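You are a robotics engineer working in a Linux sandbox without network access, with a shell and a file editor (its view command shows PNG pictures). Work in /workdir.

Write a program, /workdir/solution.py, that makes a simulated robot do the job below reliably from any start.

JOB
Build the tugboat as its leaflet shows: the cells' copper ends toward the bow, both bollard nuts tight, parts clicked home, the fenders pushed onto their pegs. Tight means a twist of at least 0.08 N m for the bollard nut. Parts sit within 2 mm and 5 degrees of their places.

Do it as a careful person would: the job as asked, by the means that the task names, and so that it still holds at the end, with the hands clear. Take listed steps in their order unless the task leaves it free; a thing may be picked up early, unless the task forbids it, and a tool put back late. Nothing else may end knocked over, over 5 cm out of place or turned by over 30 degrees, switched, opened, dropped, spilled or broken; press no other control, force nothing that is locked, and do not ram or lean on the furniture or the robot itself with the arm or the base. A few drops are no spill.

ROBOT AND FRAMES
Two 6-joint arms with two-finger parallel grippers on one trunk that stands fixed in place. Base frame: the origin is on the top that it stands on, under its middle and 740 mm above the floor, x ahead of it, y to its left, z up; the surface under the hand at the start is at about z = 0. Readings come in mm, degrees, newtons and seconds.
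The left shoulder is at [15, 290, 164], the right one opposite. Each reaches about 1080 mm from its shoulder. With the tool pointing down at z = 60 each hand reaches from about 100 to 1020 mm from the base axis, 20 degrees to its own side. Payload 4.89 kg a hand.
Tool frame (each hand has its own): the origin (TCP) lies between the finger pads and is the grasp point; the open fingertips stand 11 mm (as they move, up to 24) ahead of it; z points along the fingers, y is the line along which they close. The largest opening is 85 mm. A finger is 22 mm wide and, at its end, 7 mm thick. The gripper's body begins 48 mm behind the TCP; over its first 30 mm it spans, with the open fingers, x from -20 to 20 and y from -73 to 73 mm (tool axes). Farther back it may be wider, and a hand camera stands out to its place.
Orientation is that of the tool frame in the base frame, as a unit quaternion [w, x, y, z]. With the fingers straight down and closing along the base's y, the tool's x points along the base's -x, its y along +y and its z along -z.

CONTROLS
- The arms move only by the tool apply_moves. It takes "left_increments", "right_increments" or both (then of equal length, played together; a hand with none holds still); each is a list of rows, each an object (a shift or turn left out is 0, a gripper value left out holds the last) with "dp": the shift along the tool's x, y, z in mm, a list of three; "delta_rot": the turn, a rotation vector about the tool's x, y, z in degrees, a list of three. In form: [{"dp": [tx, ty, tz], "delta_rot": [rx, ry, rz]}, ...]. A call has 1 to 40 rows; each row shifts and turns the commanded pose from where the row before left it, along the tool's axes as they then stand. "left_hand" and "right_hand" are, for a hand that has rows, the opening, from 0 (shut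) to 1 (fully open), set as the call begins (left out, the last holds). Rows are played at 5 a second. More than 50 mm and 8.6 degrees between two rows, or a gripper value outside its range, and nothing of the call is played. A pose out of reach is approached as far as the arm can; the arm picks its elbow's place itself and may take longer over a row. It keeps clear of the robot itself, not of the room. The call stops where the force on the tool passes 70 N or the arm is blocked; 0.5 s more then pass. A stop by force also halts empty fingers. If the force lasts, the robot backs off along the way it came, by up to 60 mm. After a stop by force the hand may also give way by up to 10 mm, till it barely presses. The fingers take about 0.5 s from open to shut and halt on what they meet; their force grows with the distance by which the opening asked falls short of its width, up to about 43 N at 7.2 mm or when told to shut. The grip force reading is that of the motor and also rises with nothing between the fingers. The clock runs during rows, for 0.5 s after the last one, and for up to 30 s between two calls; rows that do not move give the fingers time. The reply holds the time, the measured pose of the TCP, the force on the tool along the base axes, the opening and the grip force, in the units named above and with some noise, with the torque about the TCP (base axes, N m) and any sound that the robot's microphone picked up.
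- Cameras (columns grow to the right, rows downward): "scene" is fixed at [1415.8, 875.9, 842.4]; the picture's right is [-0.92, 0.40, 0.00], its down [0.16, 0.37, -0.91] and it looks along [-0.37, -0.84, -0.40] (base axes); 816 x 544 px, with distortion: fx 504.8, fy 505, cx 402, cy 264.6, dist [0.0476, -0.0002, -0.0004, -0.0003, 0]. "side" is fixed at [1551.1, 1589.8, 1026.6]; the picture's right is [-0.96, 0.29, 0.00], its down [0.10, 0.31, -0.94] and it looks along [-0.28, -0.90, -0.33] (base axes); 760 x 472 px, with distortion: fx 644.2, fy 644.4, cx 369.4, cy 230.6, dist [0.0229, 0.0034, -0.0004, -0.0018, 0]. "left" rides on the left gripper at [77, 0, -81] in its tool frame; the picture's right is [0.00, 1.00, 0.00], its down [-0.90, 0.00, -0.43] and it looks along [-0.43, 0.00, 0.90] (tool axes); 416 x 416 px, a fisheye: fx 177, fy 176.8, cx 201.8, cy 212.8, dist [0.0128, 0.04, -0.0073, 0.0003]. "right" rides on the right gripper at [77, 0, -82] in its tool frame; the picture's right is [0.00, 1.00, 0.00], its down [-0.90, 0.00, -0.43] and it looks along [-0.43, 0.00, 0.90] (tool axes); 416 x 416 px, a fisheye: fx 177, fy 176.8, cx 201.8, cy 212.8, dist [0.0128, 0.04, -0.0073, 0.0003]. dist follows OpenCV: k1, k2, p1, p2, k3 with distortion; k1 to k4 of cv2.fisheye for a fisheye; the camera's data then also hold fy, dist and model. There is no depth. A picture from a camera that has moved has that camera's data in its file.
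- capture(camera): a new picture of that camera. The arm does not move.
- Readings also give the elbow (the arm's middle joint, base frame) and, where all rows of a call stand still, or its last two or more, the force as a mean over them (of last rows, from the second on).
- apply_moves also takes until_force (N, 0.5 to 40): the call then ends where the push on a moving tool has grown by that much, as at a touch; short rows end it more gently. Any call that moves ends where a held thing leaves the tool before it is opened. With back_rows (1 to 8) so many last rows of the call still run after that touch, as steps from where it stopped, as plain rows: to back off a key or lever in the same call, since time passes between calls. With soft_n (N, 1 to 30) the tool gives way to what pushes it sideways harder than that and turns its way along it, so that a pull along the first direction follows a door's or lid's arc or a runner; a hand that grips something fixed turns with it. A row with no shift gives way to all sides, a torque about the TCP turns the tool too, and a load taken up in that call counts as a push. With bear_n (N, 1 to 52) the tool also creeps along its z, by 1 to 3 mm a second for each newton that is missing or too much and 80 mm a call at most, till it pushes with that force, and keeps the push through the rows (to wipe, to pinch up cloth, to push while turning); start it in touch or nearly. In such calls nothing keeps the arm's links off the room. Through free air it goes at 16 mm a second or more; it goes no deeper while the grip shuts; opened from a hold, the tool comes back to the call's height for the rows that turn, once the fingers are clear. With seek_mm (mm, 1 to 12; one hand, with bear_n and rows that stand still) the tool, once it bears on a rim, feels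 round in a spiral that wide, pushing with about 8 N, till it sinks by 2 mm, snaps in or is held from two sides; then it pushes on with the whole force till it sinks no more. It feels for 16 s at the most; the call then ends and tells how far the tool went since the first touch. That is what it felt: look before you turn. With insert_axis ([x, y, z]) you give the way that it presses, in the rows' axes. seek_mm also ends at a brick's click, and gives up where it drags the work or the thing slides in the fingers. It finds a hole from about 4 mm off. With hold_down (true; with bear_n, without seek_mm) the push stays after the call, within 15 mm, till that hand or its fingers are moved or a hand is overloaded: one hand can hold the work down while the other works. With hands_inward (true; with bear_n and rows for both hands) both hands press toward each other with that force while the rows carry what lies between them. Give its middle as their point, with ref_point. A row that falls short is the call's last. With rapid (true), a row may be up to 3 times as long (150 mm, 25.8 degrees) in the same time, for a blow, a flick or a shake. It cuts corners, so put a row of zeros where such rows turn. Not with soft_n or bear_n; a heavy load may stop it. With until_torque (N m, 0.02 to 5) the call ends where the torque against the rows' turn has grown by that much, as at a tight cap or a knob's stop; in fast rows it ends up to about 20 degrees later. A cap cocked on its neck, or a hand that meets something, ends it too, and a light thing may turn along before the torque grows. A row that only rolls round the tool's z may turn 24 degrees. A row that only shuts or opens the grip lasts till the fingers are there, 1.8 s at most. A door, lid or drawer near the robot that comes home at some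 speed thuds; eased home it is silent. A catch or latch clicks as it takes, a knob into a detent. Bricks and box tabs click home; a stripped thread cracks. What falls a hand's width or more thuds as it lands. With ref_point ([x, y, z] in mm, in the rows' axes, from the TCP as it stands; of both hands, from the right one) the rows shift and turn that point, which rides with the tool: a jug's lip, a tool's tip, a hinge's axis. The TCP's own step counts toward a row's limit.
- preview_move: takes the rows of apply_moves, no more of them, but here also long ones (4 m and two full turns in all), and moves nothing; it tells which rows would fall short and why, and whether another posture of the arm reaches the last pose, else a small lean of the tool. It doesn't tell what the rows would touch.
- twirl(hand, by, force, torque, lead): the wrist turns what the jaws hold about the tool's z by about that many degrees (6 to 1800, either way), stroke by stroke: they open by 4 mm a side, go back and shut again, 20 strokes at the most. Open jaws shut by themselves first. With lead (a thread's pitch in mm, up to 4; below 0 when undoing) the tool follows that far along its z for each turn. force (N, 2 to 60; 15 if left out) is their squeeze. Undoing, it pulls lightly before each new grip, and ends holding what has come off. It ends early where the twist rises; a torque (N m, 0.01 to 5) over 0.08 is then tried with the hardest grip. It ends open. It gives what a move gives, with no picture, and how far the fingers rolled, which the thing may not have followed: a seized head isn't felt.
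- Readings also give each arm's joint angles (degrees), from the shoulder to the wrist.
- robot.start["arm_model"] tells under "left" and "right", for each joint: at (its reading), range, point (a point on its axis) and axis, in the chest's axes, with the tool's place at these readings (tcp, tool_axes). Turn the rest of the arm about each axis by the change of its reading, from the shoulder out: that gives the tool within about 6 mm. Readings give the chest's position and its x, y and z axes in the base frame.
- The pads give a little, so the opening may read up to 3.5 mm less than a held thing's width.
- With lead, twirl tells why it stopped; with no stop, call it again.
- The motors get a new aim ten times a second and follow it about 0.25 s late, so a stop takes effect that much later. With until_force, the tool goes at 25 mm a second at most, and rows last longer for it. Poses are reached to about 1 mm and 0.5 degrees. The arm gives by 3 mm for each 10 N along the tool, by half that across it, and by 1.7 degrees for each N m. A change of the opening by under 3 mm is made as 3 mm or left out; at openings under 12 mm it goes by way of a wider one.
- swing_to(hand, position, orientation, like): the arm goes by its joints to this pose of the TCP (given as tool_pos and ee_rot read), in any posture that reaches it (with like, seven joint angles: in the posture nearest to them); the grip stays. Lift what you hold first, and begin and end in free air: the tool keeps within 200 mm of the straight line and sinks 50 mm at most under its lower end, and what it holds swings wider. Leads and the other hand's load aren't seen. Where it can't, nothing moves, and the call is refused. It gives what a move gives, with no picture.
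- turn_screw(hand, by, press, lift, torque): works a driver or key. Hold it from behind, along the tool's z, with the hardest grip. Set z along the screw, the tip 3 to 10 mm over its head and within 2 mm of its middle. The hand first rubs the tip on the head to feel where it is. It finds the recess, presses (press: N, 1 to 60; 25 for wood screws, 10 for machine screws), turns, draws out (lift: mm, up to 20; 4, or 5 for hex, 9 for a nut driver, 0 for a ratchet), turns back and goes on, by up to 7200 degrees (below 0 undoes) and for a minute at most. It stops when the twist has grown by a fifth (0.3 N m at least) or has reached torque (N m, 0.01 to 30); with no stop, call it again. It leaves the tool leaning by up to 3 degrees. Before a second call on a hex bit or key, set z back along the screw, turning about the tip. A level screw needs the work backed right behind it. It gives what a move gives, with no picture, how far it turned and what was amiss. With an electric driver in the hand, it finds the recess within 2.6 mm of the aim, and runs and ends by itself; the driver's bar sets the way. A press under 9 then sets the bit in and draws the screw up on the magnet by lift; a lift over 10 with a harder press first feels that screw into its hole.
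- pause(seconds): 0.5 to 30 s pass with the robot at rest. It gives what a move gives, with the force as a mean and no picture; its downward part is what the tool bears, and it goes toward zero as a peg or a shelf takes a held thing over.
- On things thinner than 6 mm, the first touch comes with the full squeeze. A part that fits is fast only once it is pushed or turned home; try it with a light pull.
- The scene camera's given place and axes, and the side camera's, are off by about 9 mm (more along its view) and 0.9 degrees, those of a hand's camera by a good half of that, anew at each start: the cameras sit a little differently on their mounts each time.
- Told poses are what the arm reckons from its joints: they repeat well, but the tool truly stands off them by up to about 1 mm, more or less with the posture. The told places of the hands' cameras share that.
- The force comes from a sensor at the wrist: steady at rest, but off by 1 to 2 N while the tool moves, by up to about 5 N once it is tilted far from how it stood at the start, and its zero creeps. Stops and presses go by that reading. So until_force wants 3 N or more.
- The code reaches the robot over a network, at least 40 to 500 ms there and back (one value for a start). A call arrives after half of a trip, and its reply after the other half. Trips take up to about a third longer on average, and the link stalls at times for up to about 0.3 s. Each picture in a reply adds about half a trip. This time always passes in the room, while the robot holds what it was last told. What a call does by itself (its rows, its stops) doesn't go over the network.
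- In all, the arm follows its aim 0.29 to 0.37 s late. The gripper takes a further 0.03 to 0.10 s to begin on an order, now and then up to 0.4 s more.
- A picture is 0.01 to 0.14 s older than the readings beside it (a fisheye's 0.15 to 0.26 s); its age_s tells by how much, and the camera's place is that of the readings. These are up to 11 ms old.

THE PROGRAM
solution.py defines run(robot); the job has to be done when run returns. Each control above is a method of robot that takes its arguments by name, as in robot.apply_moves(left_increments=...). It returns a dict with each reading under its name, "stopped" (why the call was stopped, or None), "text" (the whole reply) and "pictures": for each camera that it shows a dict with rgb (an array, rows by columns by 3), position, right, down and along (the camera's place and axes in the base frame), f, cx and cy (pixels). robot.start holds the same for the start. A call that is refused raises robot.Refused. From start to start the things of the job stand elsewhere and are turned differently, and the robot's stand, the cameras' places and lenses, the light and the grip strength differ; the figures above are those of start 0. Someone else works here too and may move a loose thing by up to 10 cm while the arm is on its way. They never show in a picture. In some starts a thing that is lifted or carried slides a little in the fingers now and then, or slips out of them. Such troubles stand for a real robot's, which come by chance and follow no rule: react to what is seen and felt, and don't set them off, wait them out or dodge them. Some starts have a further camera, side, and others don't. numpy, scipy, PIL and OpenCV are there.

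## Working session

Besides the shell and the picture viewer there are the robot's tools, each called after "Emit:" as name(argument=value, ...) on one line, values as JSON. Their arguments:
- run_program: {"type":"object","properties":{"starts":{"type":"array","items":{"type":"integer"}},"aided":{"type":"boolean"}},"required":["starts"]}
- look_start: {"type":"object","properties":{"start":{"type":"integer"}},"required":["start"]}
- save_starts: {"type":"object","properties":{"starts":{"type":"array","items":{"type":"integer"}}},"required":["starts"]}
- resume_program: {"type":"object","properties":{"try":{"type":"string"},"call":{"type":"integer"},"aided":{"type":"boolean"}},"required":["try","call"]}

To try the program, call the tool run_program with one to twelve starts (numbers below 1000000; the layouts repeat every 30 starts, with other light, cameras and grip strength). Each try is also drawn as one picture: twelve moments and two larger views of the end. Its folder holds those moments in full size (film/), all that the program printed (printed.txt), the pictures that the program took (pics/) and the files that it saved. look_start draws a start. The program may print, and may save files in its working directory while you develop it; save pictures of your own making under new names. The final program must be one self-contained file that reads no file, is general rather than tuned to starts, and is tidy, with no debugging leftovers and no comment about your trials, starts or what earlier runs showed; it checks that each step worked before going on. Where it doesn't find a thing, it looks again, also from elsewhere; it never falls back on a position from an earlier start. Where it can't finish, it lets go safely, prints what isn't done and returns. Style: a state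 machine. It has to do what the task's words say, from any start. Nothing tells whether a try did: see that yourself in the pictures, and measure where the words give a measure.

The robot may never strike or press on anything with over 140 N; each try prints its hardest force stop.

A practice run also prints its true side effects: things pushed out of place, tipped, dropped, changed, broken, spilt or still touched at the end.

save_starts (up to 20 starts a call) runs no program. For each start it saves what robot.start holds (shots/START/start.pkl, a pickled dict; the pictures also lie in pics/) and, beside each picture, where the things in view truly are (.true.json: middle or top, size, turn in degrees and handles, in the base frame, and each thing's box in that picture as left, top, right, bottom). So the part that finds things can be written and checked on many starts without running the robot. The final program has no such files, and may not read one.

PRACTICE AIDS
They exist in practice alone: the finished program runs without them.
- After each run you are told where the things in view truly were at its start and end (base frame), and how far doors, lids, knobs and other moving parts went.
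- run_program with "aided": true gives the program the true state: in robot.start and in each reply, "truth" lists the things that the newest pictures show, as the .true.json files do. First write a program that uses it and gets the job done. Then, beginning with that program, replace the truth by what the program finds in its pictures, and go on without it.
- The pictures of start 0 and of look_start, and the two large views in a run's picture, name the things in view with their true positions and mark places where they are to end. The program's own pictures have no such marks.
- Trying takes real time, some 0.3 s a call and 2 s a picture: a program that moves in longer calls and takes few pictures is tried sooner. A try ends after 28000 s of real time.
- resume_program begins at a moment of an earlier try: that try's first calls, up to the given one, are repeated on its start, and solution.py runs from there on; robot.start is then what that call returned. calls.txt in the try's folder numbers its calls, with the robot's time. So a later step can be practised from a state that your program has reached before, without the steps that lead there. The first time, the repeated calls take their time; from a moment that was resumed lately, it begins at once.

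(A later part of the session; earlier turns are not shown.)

View /workdir/tmp/a.png

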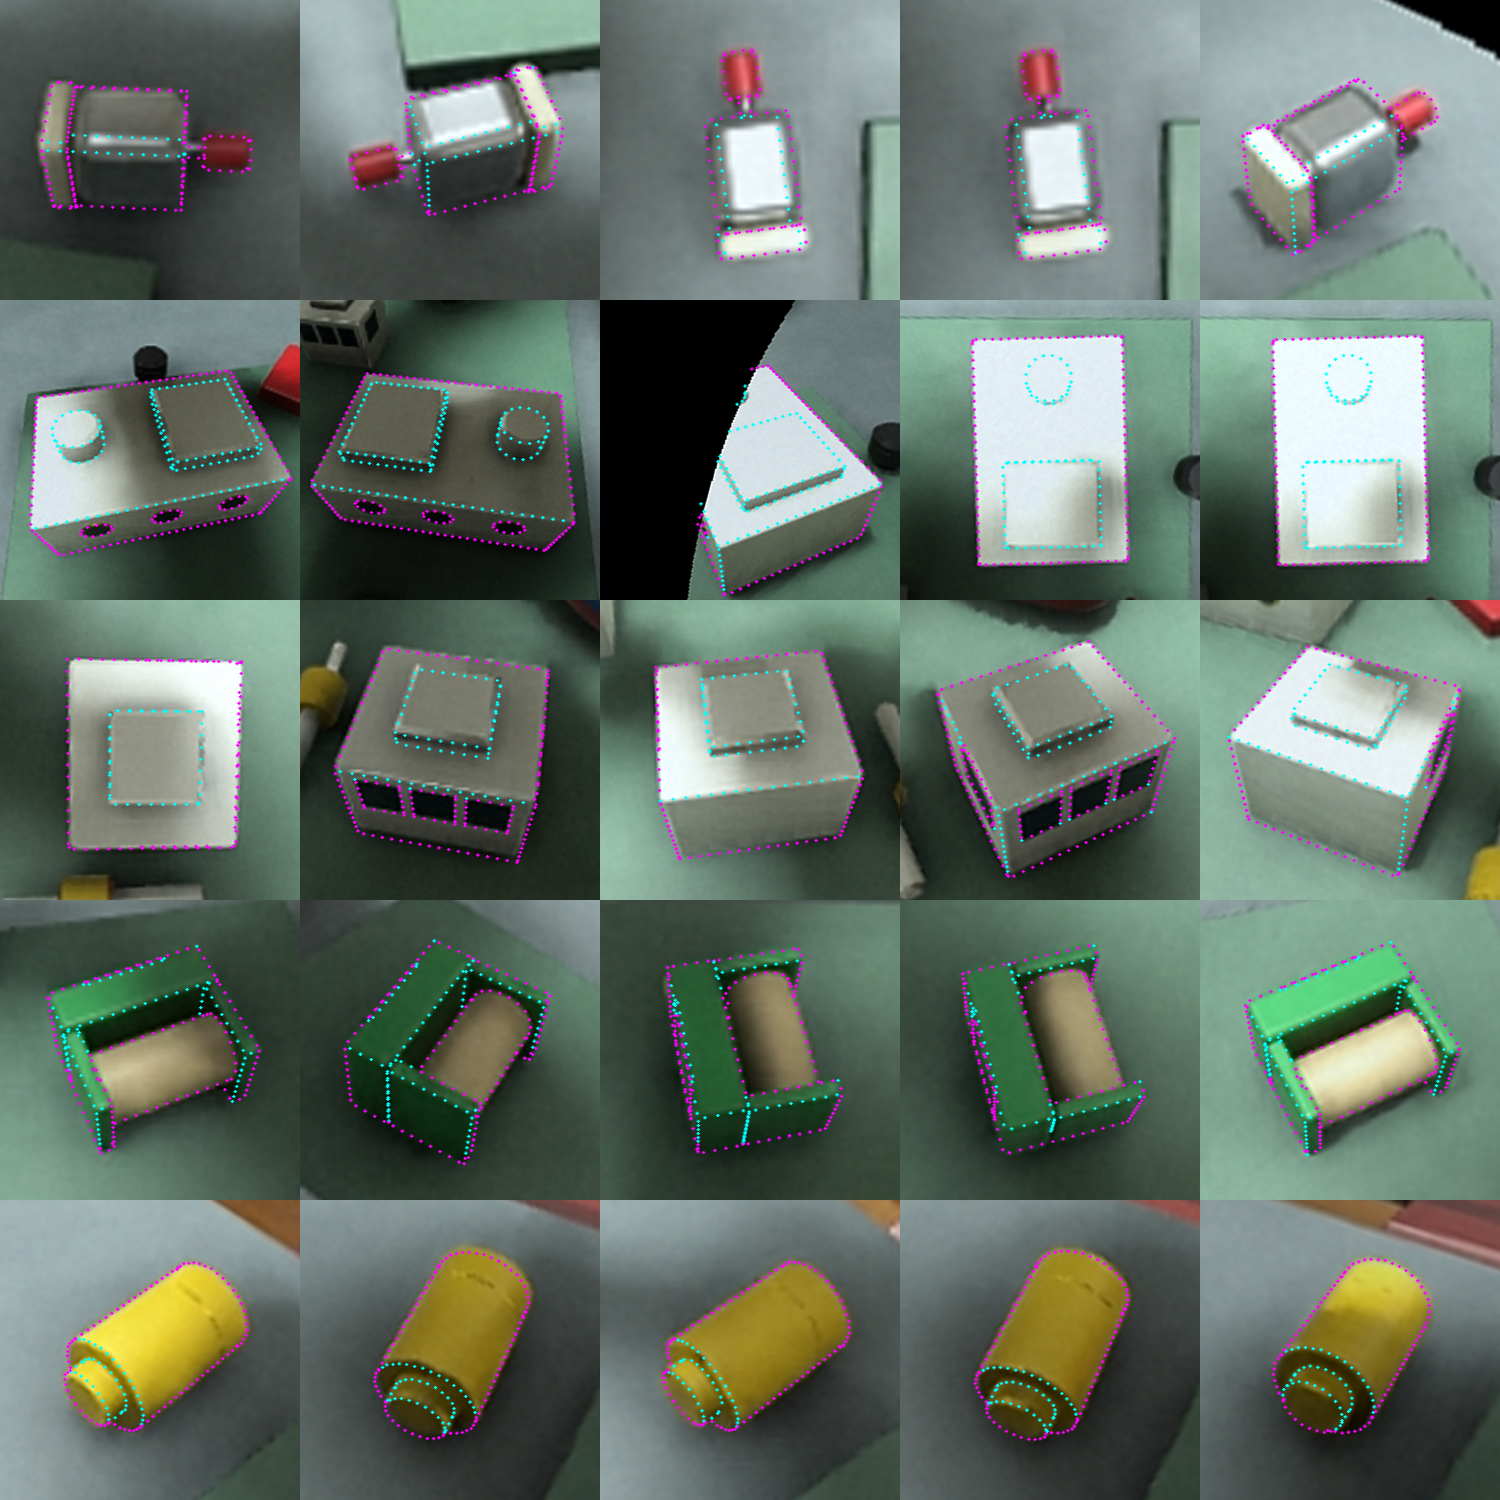

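View /workdir/tmp/b.png

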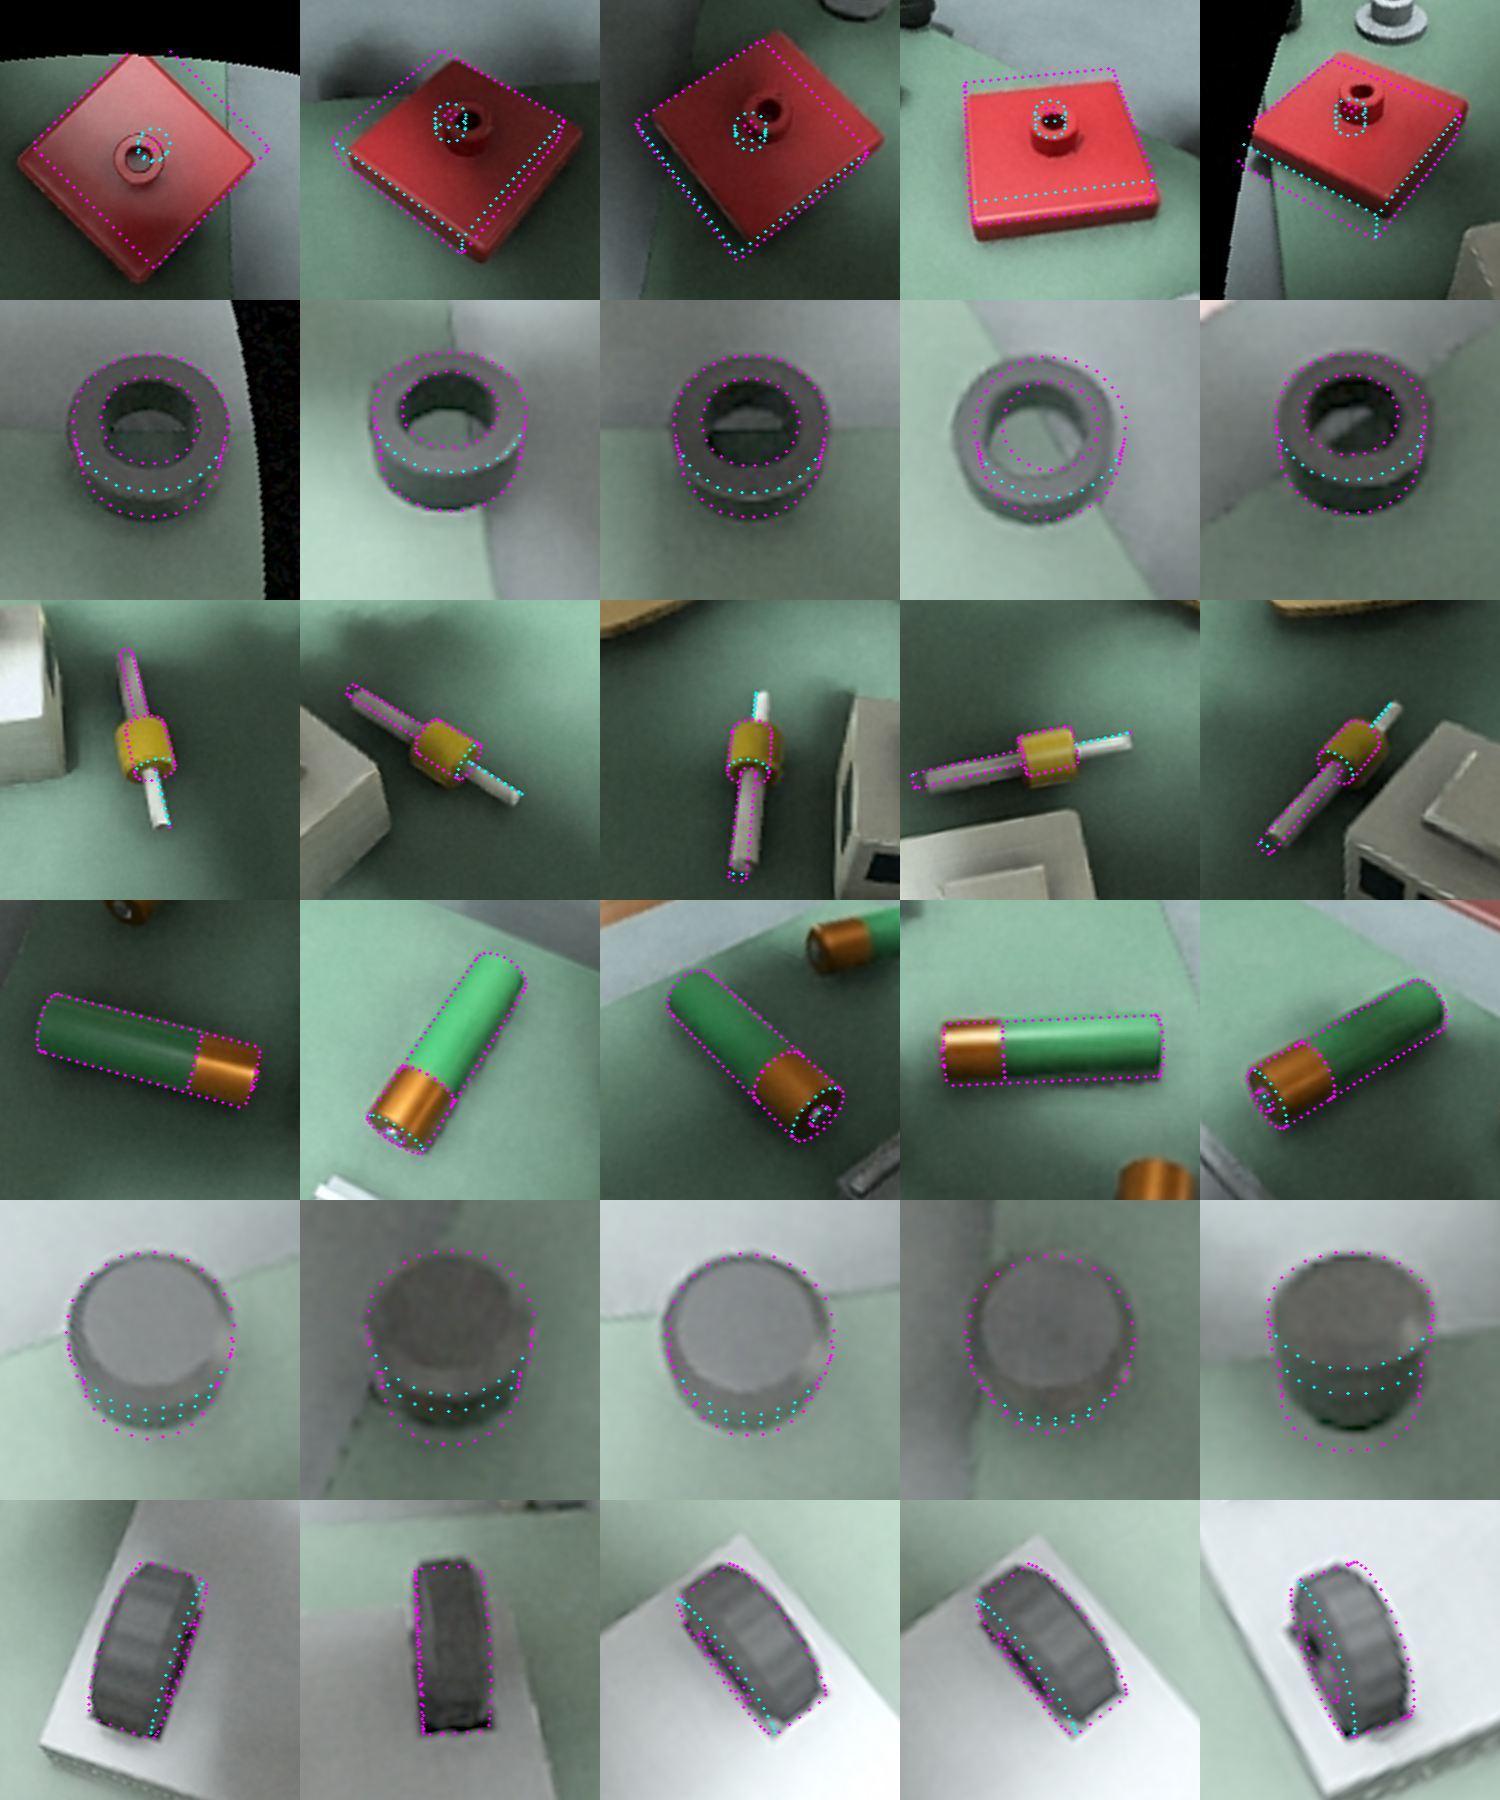

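```bash
cd /workdir; ls -la . src dev tmp runs
```

```text
.:
total 48
drwxr-xr-x  9 agent agent 4096 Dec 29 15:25 .
drwxr-xr-x 22 root  root  4096 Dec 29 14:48 ..
drwxr-xr-x  2 agent agent 4096 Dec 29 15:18 dev
drwxr-xr-x  2 agent agent 4096 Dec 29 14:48 pics
drwxr-xr-x 10 agent agent 4096 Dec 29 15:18 runs
drwxr-xr-x 32 agent agent 4096 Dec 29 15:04 shots
-rw-r--r--  1 agent agent 4493 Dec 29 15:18 solution.py
drwxr-xr-x  2 agent agent 4096 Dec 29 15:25 src
drwxr-xr-x  3 agent agent 4096 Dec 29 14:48 start0
drwxr-xr-x  2 agent agent 4096 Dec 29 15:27 tmp

dev:
total 24
drwxr-xr-x 2 agent agent 4096 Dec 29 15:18 .
drwxr-xr-x 9 agent agent 4096 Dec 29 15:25 ..
-rw-r--r-- 1 agent agent 1002 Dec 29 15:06 e1.py
-rw-r--r-- 1 agent agent 1371 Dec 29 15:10 e2.py
-rw-r--r-- 1 agent agent 1467 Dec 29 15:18 e3.py
-rw-r--r-- 1 agent agent 3026 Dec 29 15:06 xlib.py

runs:
total 40
drwxr-xr-x 10 agent agent 4096 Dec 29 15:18 .
drwxr-xr-x  9 agent agent 4096 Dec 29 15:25 ..
drwxr-xr-x  4 agent agent 4096 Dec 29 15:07 003_start0
drwxr-xr-x  4 agent agent 4096 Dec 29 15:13 004_start13
drwxr-xr-x  4 agent agent 4096 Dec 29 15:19 005_start1
drwxr-xr-x  4 agent agent 4096 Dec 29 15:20 005_start15
drwxr-xr-x  4 agent agent 4096 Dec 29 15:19 005_start17
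drwxr-xr-x  4 agent agent 4096 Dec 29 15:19 005_start6
drwxr-xr-x  4 agent agent 4096 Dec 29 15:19 005_start7
drwxr-xr-x  4 agent agent 4096 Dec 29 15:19 005_start9

src:
total 28
drwxr-xr-x 2 agent agent 4096 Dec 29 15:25 .
drwxr-xr-x 9 agent agent 4096 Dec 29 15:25 ..
-rw-r--r-- 1 agent agent  502 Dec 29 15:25 00_head.py
-rw-r--r-- 1 agent agent 7855 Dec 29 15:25 10_geom.py
-rw-r--r-- 1 agent agent 7108 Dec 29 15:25 30_view.py

tmp:
total 13840
drwxr-xr-x 2 agent agent    4096 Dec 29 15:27 .
drwxr-xr-x 9 agent agent    4096 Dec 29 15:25 ..
-rw-r--r-- 1 agent agent 2021670 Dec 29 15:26 a.png
-rw-r--r-- 1 agent agent    3902 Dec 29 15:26 a.py
-rw-r--r-- 1 agent agent 2159507 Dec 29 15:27 b.png
-rw-r--r-- 1 agent agent    1371 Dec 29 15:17 cal13.py
-rw-r--r-- 1 agent agent    3318 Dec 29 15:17 camlib.py
-rw-r--r-- 1 agent agent    1181 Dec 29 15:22 d13.py
-rw-r--r-- 1 agent agent    4339 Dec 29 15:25 dim.py
-rw-r--r-- 1 agent agent    2571 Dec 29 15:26 fithull.py
-rw-r--r-- 1 agent agent    3902 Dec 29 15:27 fitparts.py
-rw-r--r-- 1 agent agent     176 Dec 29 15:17 m13.npy
-rw-r--r-- 1 agent agent     715 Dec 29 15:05 ov.py
-rw-r--r-- 1 agent agent 2213351 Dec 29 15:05 ov0.png
-rw-r--r-- 1 agent agent 2234294 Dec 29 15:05 ov10.png
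-rw-r--r-- 1 agent agent     705 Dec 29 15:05 ov2.py
-rw-r--r-- 1 agent agent 2182028 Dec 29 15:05 ov20.png
-rw-r--r-- 1 agent agent 1030750 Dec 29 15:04 s0_left.png
-rw-r--r-- 1 agent agent 1195190 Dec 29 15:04 s0_right.png
-rw-r--r-- 1 agent agent 1065039 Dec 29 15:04 s0_scene.png
```

```bash
cd /workdir; cat src/00_head.py src/10_geom.py src/30_view.py
```

```text
"""Build the kit tugboat as its leaflet shows.

The parts are found by fitting their shapes to pictures from the hand cameras. A state machine then
takes each part through look, pick, turn over where needed, seat and check, in the leaflet's order.
Lengths are in mm, angles in degrees, forces in N; poses are 4 x 4 matrices.
"""

import itertools
from dataclasses import dataclass, field

import cv2
import numpy as np
from scipy.spatial import ConvexHull
from scipy.spatial.transform import Rotation

# ---------------------------------------------------------------------------------------------
# Poses and solids
# ---------------------------------------------------------------------------------------------

EX, EY, EZ = np.eye(3)


def unit(v):
    return v / np.maximum(np.linalg.norm(v, axis=-1, keepdims=True), 1e-12)


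def shift(x=0.0, y=0.0, z=0.0):
    pose = np.eye(4)
    pose[:3, 3] = x, y, z
    return pose


def turn(axis, degrees):
    pose = np.eye(4)
    pose[:3, :3] = Rotation.from_rotvec(np.asarray(axis, float) * degrees, degrees=True).as_matrix()
    return pose


def inverse(pose):
    out = np.eye(4)
    out[:3, :3] = pose[:3, :3].T
    out[:3, 3] = -pose[:3, :3].T @ pose[:3, 3]
    return out


def carry(pose, points):
    return np.asarray(points, float) @ pose[:3, :3].T + pose[:3, 3]


def spin(pose):
    """The rotation vector of a pose, in degrees."""
    return Rotation.from_matrix(pose[:3, :3]).as_rotvec(degrees=True)


def angle(a, b):
    """The angle between two directions."""
    return float(np.degrees(np.arccos(np.clip(unit(a) @ unit(b), -1, 1))))


def nudge(pose, step, about):
    """Shift a pose by step[:3] and turn it by step[3:] about a point, all in the outer frame."""
    return shift(*(about + step[:3])) @ turn(step[3:], 1) @ shift(*-about) @ pose


def heading(v):
    return float(np.degrees(np.arctan2(v[1], v[0])))


def wrap(degrees, period=360.0):
    return (degrees + period / 2) % period - period / 2


class Solid:
    """A convex piece of one paint. Its lines are the edges that a picture may show."""

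    def __init__(self, paint, corners, lines=(), rod=None):
        self.paint, self.lines, self.rod = paint, lines, rod
        self.corners = np.array(corners, float)
        self.hull = ConvexHull(self.corners)
        _, first = np.unique(np.round(self.hull.equations, 3) + 0.0, axis=0, return_index=True)
        self.planes = self.hull.equations[first]

    def skin(self, spacing):
        """Points spread over the surface, with their outward normals."""
        points, normals = [], []
        for plane in self.planes:
            face = self.corners[np.abs(self.corners @ plane[:3] + plane[3]) < 0.05]
            middle = face.mean(0)
            reach = np.linalg.norm(face[1:] - face[0], axis=1)
            u = unit(face[1 + reach.argmin()] - face[0])
            axes = np.array([u, np.cross(plane[:3], u)])
            flat = (face - middle) @ axes.T
            ticks = []
            for lo, hi in zip(flat.min(0), flat.max(0)):
                count = max(1, round((hi - lo) / spacing))
                ticks.append(lo + (np.arange(count) + 0.5) * (hi - lo) / count)
            grid = middle + np.array(list(itertools.product(*ticks))) @ axes
            grid = grid[(grid @ self.planes[:, :3].T + self.planes[:, 3]).max(1) < 0.05]
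            points.append(grid)
            normals.append(np.tile(plane[:3], (len(grid), 1)))
        return np.concatenate(points), np.concatenate(normals)


def prism(paint, outline, lo, hi, axis=2, smooth=False, rod=None):
    """An outline swept along an axis. A smooth one shows no edges along its sides."""
    ends = [np.insert(np.array(outline, float), axis, level, axis=1) for level in (lo, hi)]
    lines = [np.vstack([end, end[:1]]) for end in ends]
    if not smooth:
        lines += [np.array(pair) for pair in zip(*ends)]
    return Solid(paint, np.vstack(ends), lines, rod)


def circle(middle, radius, sides, phase=0.0):
    steps = np.radians(phase + np.arange(sides) * 360 / sides)
    return np.array(middle, float) + radius * np.column_stack([np.cos(steps), np.sin(steps)])


def box(paint, x, y, z):
    return prism(paint, [(x[0], y[0]), (x[1], y[0]), (x[1], y[1]), (x[0], y[1])], *z)


def rod(paint, radius, span, middle=(0, 0), axis=2):
    ends = [np.insert(np.array(middle, float), axis, level) for level in span]
    outline = circle(middle, radius * 1.012, 16)
    return prism(paint, outline, *span, axis, smooth=True, rod=(*ends, radius))


def both(half):
    return -half, half


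def along(line, spacing):
    """Evenly spread points of a polyline and its direction at each."""
    steps = np.diff(line, axis=0)
    marks = np.r_[0, np.cumsum(np.linalg.norm(steps, axis=1))]
    count = max(1, round(marks[-1] / spacing + 0.013))
    at = (np.arange(count) + 0.507) * marks[-1] / count
    leg = np.searchsorted(marks, at) - 1
    share = (at - marks[leg]) / (marks[leg + 1] - marks[leg])
    return line[leg] + steps[leg] * share[:, None], unit(steps[leg])


class Shape:
    """A rigid thing made of solids."""

    def __init__(self, solids, spacing=2.5):
        self.solids, self.spacing = solids, spacing
        self.planes = np.concatenate([s.planes for s in solids])
        self.starts = np.cumsum([0] + [len(s.planes) for s in solids[:-1]])
        self.paints = np.array([s.paint for s in solids])
        self.corners = np.concatenate([s.corners for s in solids])
        self.middle = (self.corners.min(0) + self.corners.max(0)) / 2
        self.radius = np.linalg.norm(self.corners - self.middle, axis=1).max()
        edges = [along(line, spacing) for s in solids for line in s.lines]
        self.edge_points = np.concatenate([e[0] for e in edges] or [np.zeros((0, 3))])
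        self.edge_ways = np.concatenate([e[1] for e in edges] or [np.zeros((0, 3))])
        self.rods = [(*along(np.array(s.rod[:2]), spacing), s.rod[2]) for s in solids if s.rod]
        self._skin = None

    def distance(self, points):
        """A lower bound on each point's distance from the shape; negative inside."""
        heights = points @ self.planes[:, :3].T + self.planes[:, 3]
        return np.maximum.reduceat(heights, self.starts, axis=1).min(1)

    def cast(self, eye, rays):
        """How far each ray from the eye goes before it meets the shape, and the paint there."""
        heights = (self.planes[:, :3] @ eye + self.planes[:, 3]).astype(np.float32)
        slopes = rays.astype(np.float32) @ self.planes[:, :3].T.astype(np.float32)
        slopes[slopes == 0] = 1e-9
        meets = -heights / slopes
        enter = np.maximum.reduceat(np.where(slopes < 0, meets, -np.inf), self.starts, axis=1)
        leave = np.minimum.reduceat(np.where(slopes > 0, meets, np.inf), self.starts, axis=1)
        enter[(enter > leave) | (leave < 0)] = np.inf
        first = enter.argmin(1)
        depth = enter[np.arange(len(rays)), first]
        return depth, np.where(np.isfinite(depth), self.paints[first], NOTHING)

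    def edges(self, eye):
        """Points and directions of all edges, with the limbs of the rods as seen from the eye."""
        points, ways = [self.edge_points], [self.edge_ways]
        for spine, way, radius in self.rods:
            out = eye - spine[0]
            out = out - way[0] * (out @ way[0])
            lean = radius / max(np.linalg.norm(out), 1e-6)
            if lean < 0.9:
                side = np.cross(way[0], unit(out)) * np.sqrt(1 - lean ** 2)
                points += [spine + radius * (unit(out) * lean + sign * side) for sign in (1, -1)]
                ways += [way, way]
        return np.concatenate(points), np.concatenate(ways)

    @property
    def skin(self):
        """Points of the outer surface, their normals and their paints."""
        if self._skin is None:
            parts = [(*s.skin(self.spacing), s.paint) for s in self.solids]
            points = np.concatenate([p[0] for p in parts])
            normals = np.concatenate([p[1] for p in parts])
            paints = np.concatenate([np.full(len(p[0]), p[2]) for p in parts])
            outer = self.distance(points + 0.1 * normals) > 0
            self._skin = points[outer], normals[outer], paints[outer]
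        return self._skin


(NOTHING, MAT, BENCH, WHITE, BLACK, YELLOW, RED, GREEN, COPPER, TAN, STEEL, BLUE, CREAM, GLASS,
 HOLE, PLATE) = range(16)

# ---------------------------------------------------------------------------------------------
# Pictures, and fitting shapes to them
# ---------------------------------------------------------------------------------------------

def sample(image, uv):
    """Bilinear values of an image at any array of pixel places."""
    flat = np.asarray(uv, np.float32).reshape(-1, 2)
    count = len(flat)
    rows = np.resize(flat, (count // 1024 + 1, 1024, 2)) if count else np.zeros((1, 1, 2), np.float32)
    values = cv2.remap(image, rows, None, cv2.INTER_LINEAR, borderMode=cv2.BORDER_REPLICATE)
    return values.reshape(-1, *image.shape[2:])[:count].reshape(*np.shape(uv)[:-1], *image.shape[2:])


class View:
    """A picture from a hand camera, with the place it was taken from."""

    FIELD = 65.0

    def __init__(self, picture, mount, tool=None, opening=None):
        self.rgb = np.asarray(picture["rgb"], np.float32)
        self.focal = np.array([picture["f"], picture["fy"]])
        self.centre = np.array([picture["cx"], picture["cy"]])
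        self.bend = np.array(picture["dist"], float)
        self.told = shift(*picture["position"])
        axes = np.column_stack([picture[key] for key in ("right", "down", "along")])
        self.told[:3, :3] = Rotation.from_matrix(axes).as_matrix()
        self.mount, self.tool, self.opening = mount, tool, opening
        smooth = cv2.GaussianBlur(self.rgb, (0, 0), 0.6)
        self.slopes = [cv2.Sobel(smooth, cv2.CV_32F, *d, scale=0.125) for d in ((1, 0), (0, 1))]
        self.level = cv2.GaussianBlur(self.rgb.mean(2), (0, 0), 2.0) + 25

    @property
    def pose(self):
        return self.told @ self.mount

    @property
    def eye(self):
        return self.pose[:3, 3]

    def _bent(self, theta):
        k, t2 = self.bend, theta * theta
        return theta * (1 + t2 * (k[0] + t2 * (k[1] + t2 * (k[2] + t2 * k[3]))))

    def pixels(self, points):
        local = carry(inverse(self.pose), points)
        out = np.maximum(np.hypot(local[..., 0], local[..., 1]), 1e-9)
        scale = self._bent(np.minimum(np.arctan2(out, local[..., 2]), 1.6)) / out
        return local[..., :2] * scale[..., None] * self.focal + self.centre

    def rays(self, uv):
        flat = (np.asarray(uv, float) - self.centre) / self.focal
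        out = np.maximum(np.linalg.norm(flat, axis=-1, keepdims=True), 1e-9)
        table = np.linspace(0, 1.6, 400)
        theta = np.interp(out, self._bent(table), table)
        return np.concatenate([flat / out * np.sin(theta), np.cos(theta)], -1) @ self.pose[:3, :3].T

    def ground(self, uv, level):
        rays = self.rays(uv)
        return self.eye + rays * ((level - self.eye[2]) / np.minimum(rays[..., 2:], -1e-3))

    def shows(self, points):
        """Which points lie in the lens's field and are not behind the gripper."""
        rays = unit(points - self.eye)
        inside = rays @ self.pose[:3, 2] > np.cos(np.radians(self.FIELD))
        if self.tool is not None and len(points):
            depth, _ = gripper(self.opening, 1.0).cast(carry(inverse(self.tool), self.eye),
                                                       rays @ self.tool[:3, :3])
            inside &= depth > np.linalg.norm(points - self.eye, axis=1)
        return inside

    def steepness(self, uv, across):
        """The colour gradient across edges at these pixels, for the light there."""
        du, dv = (sample(slope, uv) for slope in self.slopes)
        a, b = across[..., :1], across[..., 1:]
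        over = np.linalg.norm(du * a + dv * b, axis=-1)
        beside = np.linalg.norm(dv * a - du * b, axis=-1)
        return np.maximum(over - 0.6 * beside, 0), sample(self.level, uv)


@dataclass
class Trace:
    """The edge points of a shape that one view shows, in the shape's frame."""
    points: np.ndarray
    ways: np.ndarray
    sides: np.ndarray
    index: np.ndarray


def hidden(points, eye, others):
    """Which points are behind one of the other (shape, pose) pairs."""
    behind = np.zeros(len(points), bool)
    gaps = np.linalg.norm(points - eye, axis=1)
    rays = (points - eye) / gaps[:, None]
    for shape, pose in others:
        middle = carry(pose, shape.middle) - eye
        near = (np.linalg.norm(np.cross(rays, middle), axis=1) < shape.radius) & ~behind
        if near.any():
            depth, _ = shape.cast(carry(inverse(pose), eye), rays[near] @ pose[:3, :3])
            behind[near] = depth < gaps[near] - 1.5
    return behind


def trace(shape, pose, view, others=()):
    eye = carry(inverse(pose), view.eye)
    points, ways = shape.edges(eye)
    gaps = np.linalg.norm(points - eye, axis=1)
    rays = (points - eye) / gaps[:, None]
    beside = np.cross(ways, rays)
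    slant = np.linalg.norm(beside, axis=1)
    beside = unit(beside) * 0.45
    depth_a, paint_a = shape.cast(eye, unit(points + beside - eye))
    depth_b, paint_b = shape.cast(eye, unit(points - beside - eye))
    seen = (np.maximum(depth_a, depth_b) > gaps - 0.7) & (slant > 0.25)
    index = np.flatnonzero(seen)
    world = carry(pose, points[index])
    index = index[view.shows(world) & ~hidden(world, view.eye, others)]
    return Trace(points[index], ways[index], np.column_stack([paint_a, paint_b])[index], index)


def outline(view, pose, seen):
    """World points, pixels and picture normals of a trace."""
    world = carry(pose, seen.points)
    uv = view.pixels(world)
    way = unit(view.pixels(world + 0.5 * seen.ways @ pose[:3, :3].T) - uv)
    return world, uv, np.column_stack([way[:, 1], -way[:, 0]])


def find_edges(view, uv, across, reach):
    """How far along its normal the picture's edge lies from each pixel, and how sure that is."""
    steps = np.arange(-reach - 0.5, reach + 0.6, 0.5)
    places = uv[:, None] + across[:, None] * steps[:, None]
    steep, level = view.steepness(places, across[:, None])
    peak = (steep[:, 1:-1] >= steep[:, :-2]) & (steep[:, 1:-1] > steep[:, 2:])
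    strength = steep[:, 1:-1] / level[:, 1:-1]
    merit = peak * np.sqrt(strength) * np.exp(-0.5 * (steps[1:-1] / (0.7 * reach)) ** 2)
    best, rows = merit.argmax(1), np.arange(len(uv))
    before, at, after = (steep[rows, best + k] for k in range(3))
    fine = 0.5 * (before - after) / np.minimum(before - 2 * at + after, -1e-6)
    sure = peak[rows, best] * strength[rows, best] ** 2 / (strength[rows, best] ** 2 + 0.07 ** 2)
    return steps[best + 1] + 0.5 * np.clip(fine, -1, 1), sure


def edge_equations(view, pose, seen, reach):
    """For each edge point: its place, its pixel error, that error's gradient in space, a weight."""
    world, uv, across = outline(view, pose, seen)
    error, sure = find_edges(view, uv, across, reach)
    gradient = np.column_stack([((view.pixels(world + 0.2 * axis) - uv) * across).sum(1) / 0.2
                                for axis in np.eye(3)])
    contrast = np.where(seen.sides[:, 0] != seen.sides[:, 1], 1.0, 0.35)
    return world, error, gradient, sure * contrast / (1 + (error / (0.3 * reach)) ** 2)


def motion_rows(world, gradient, about):
    return np.hstack([gradient, np.radians(np.cross(world - about, gradient))])
```

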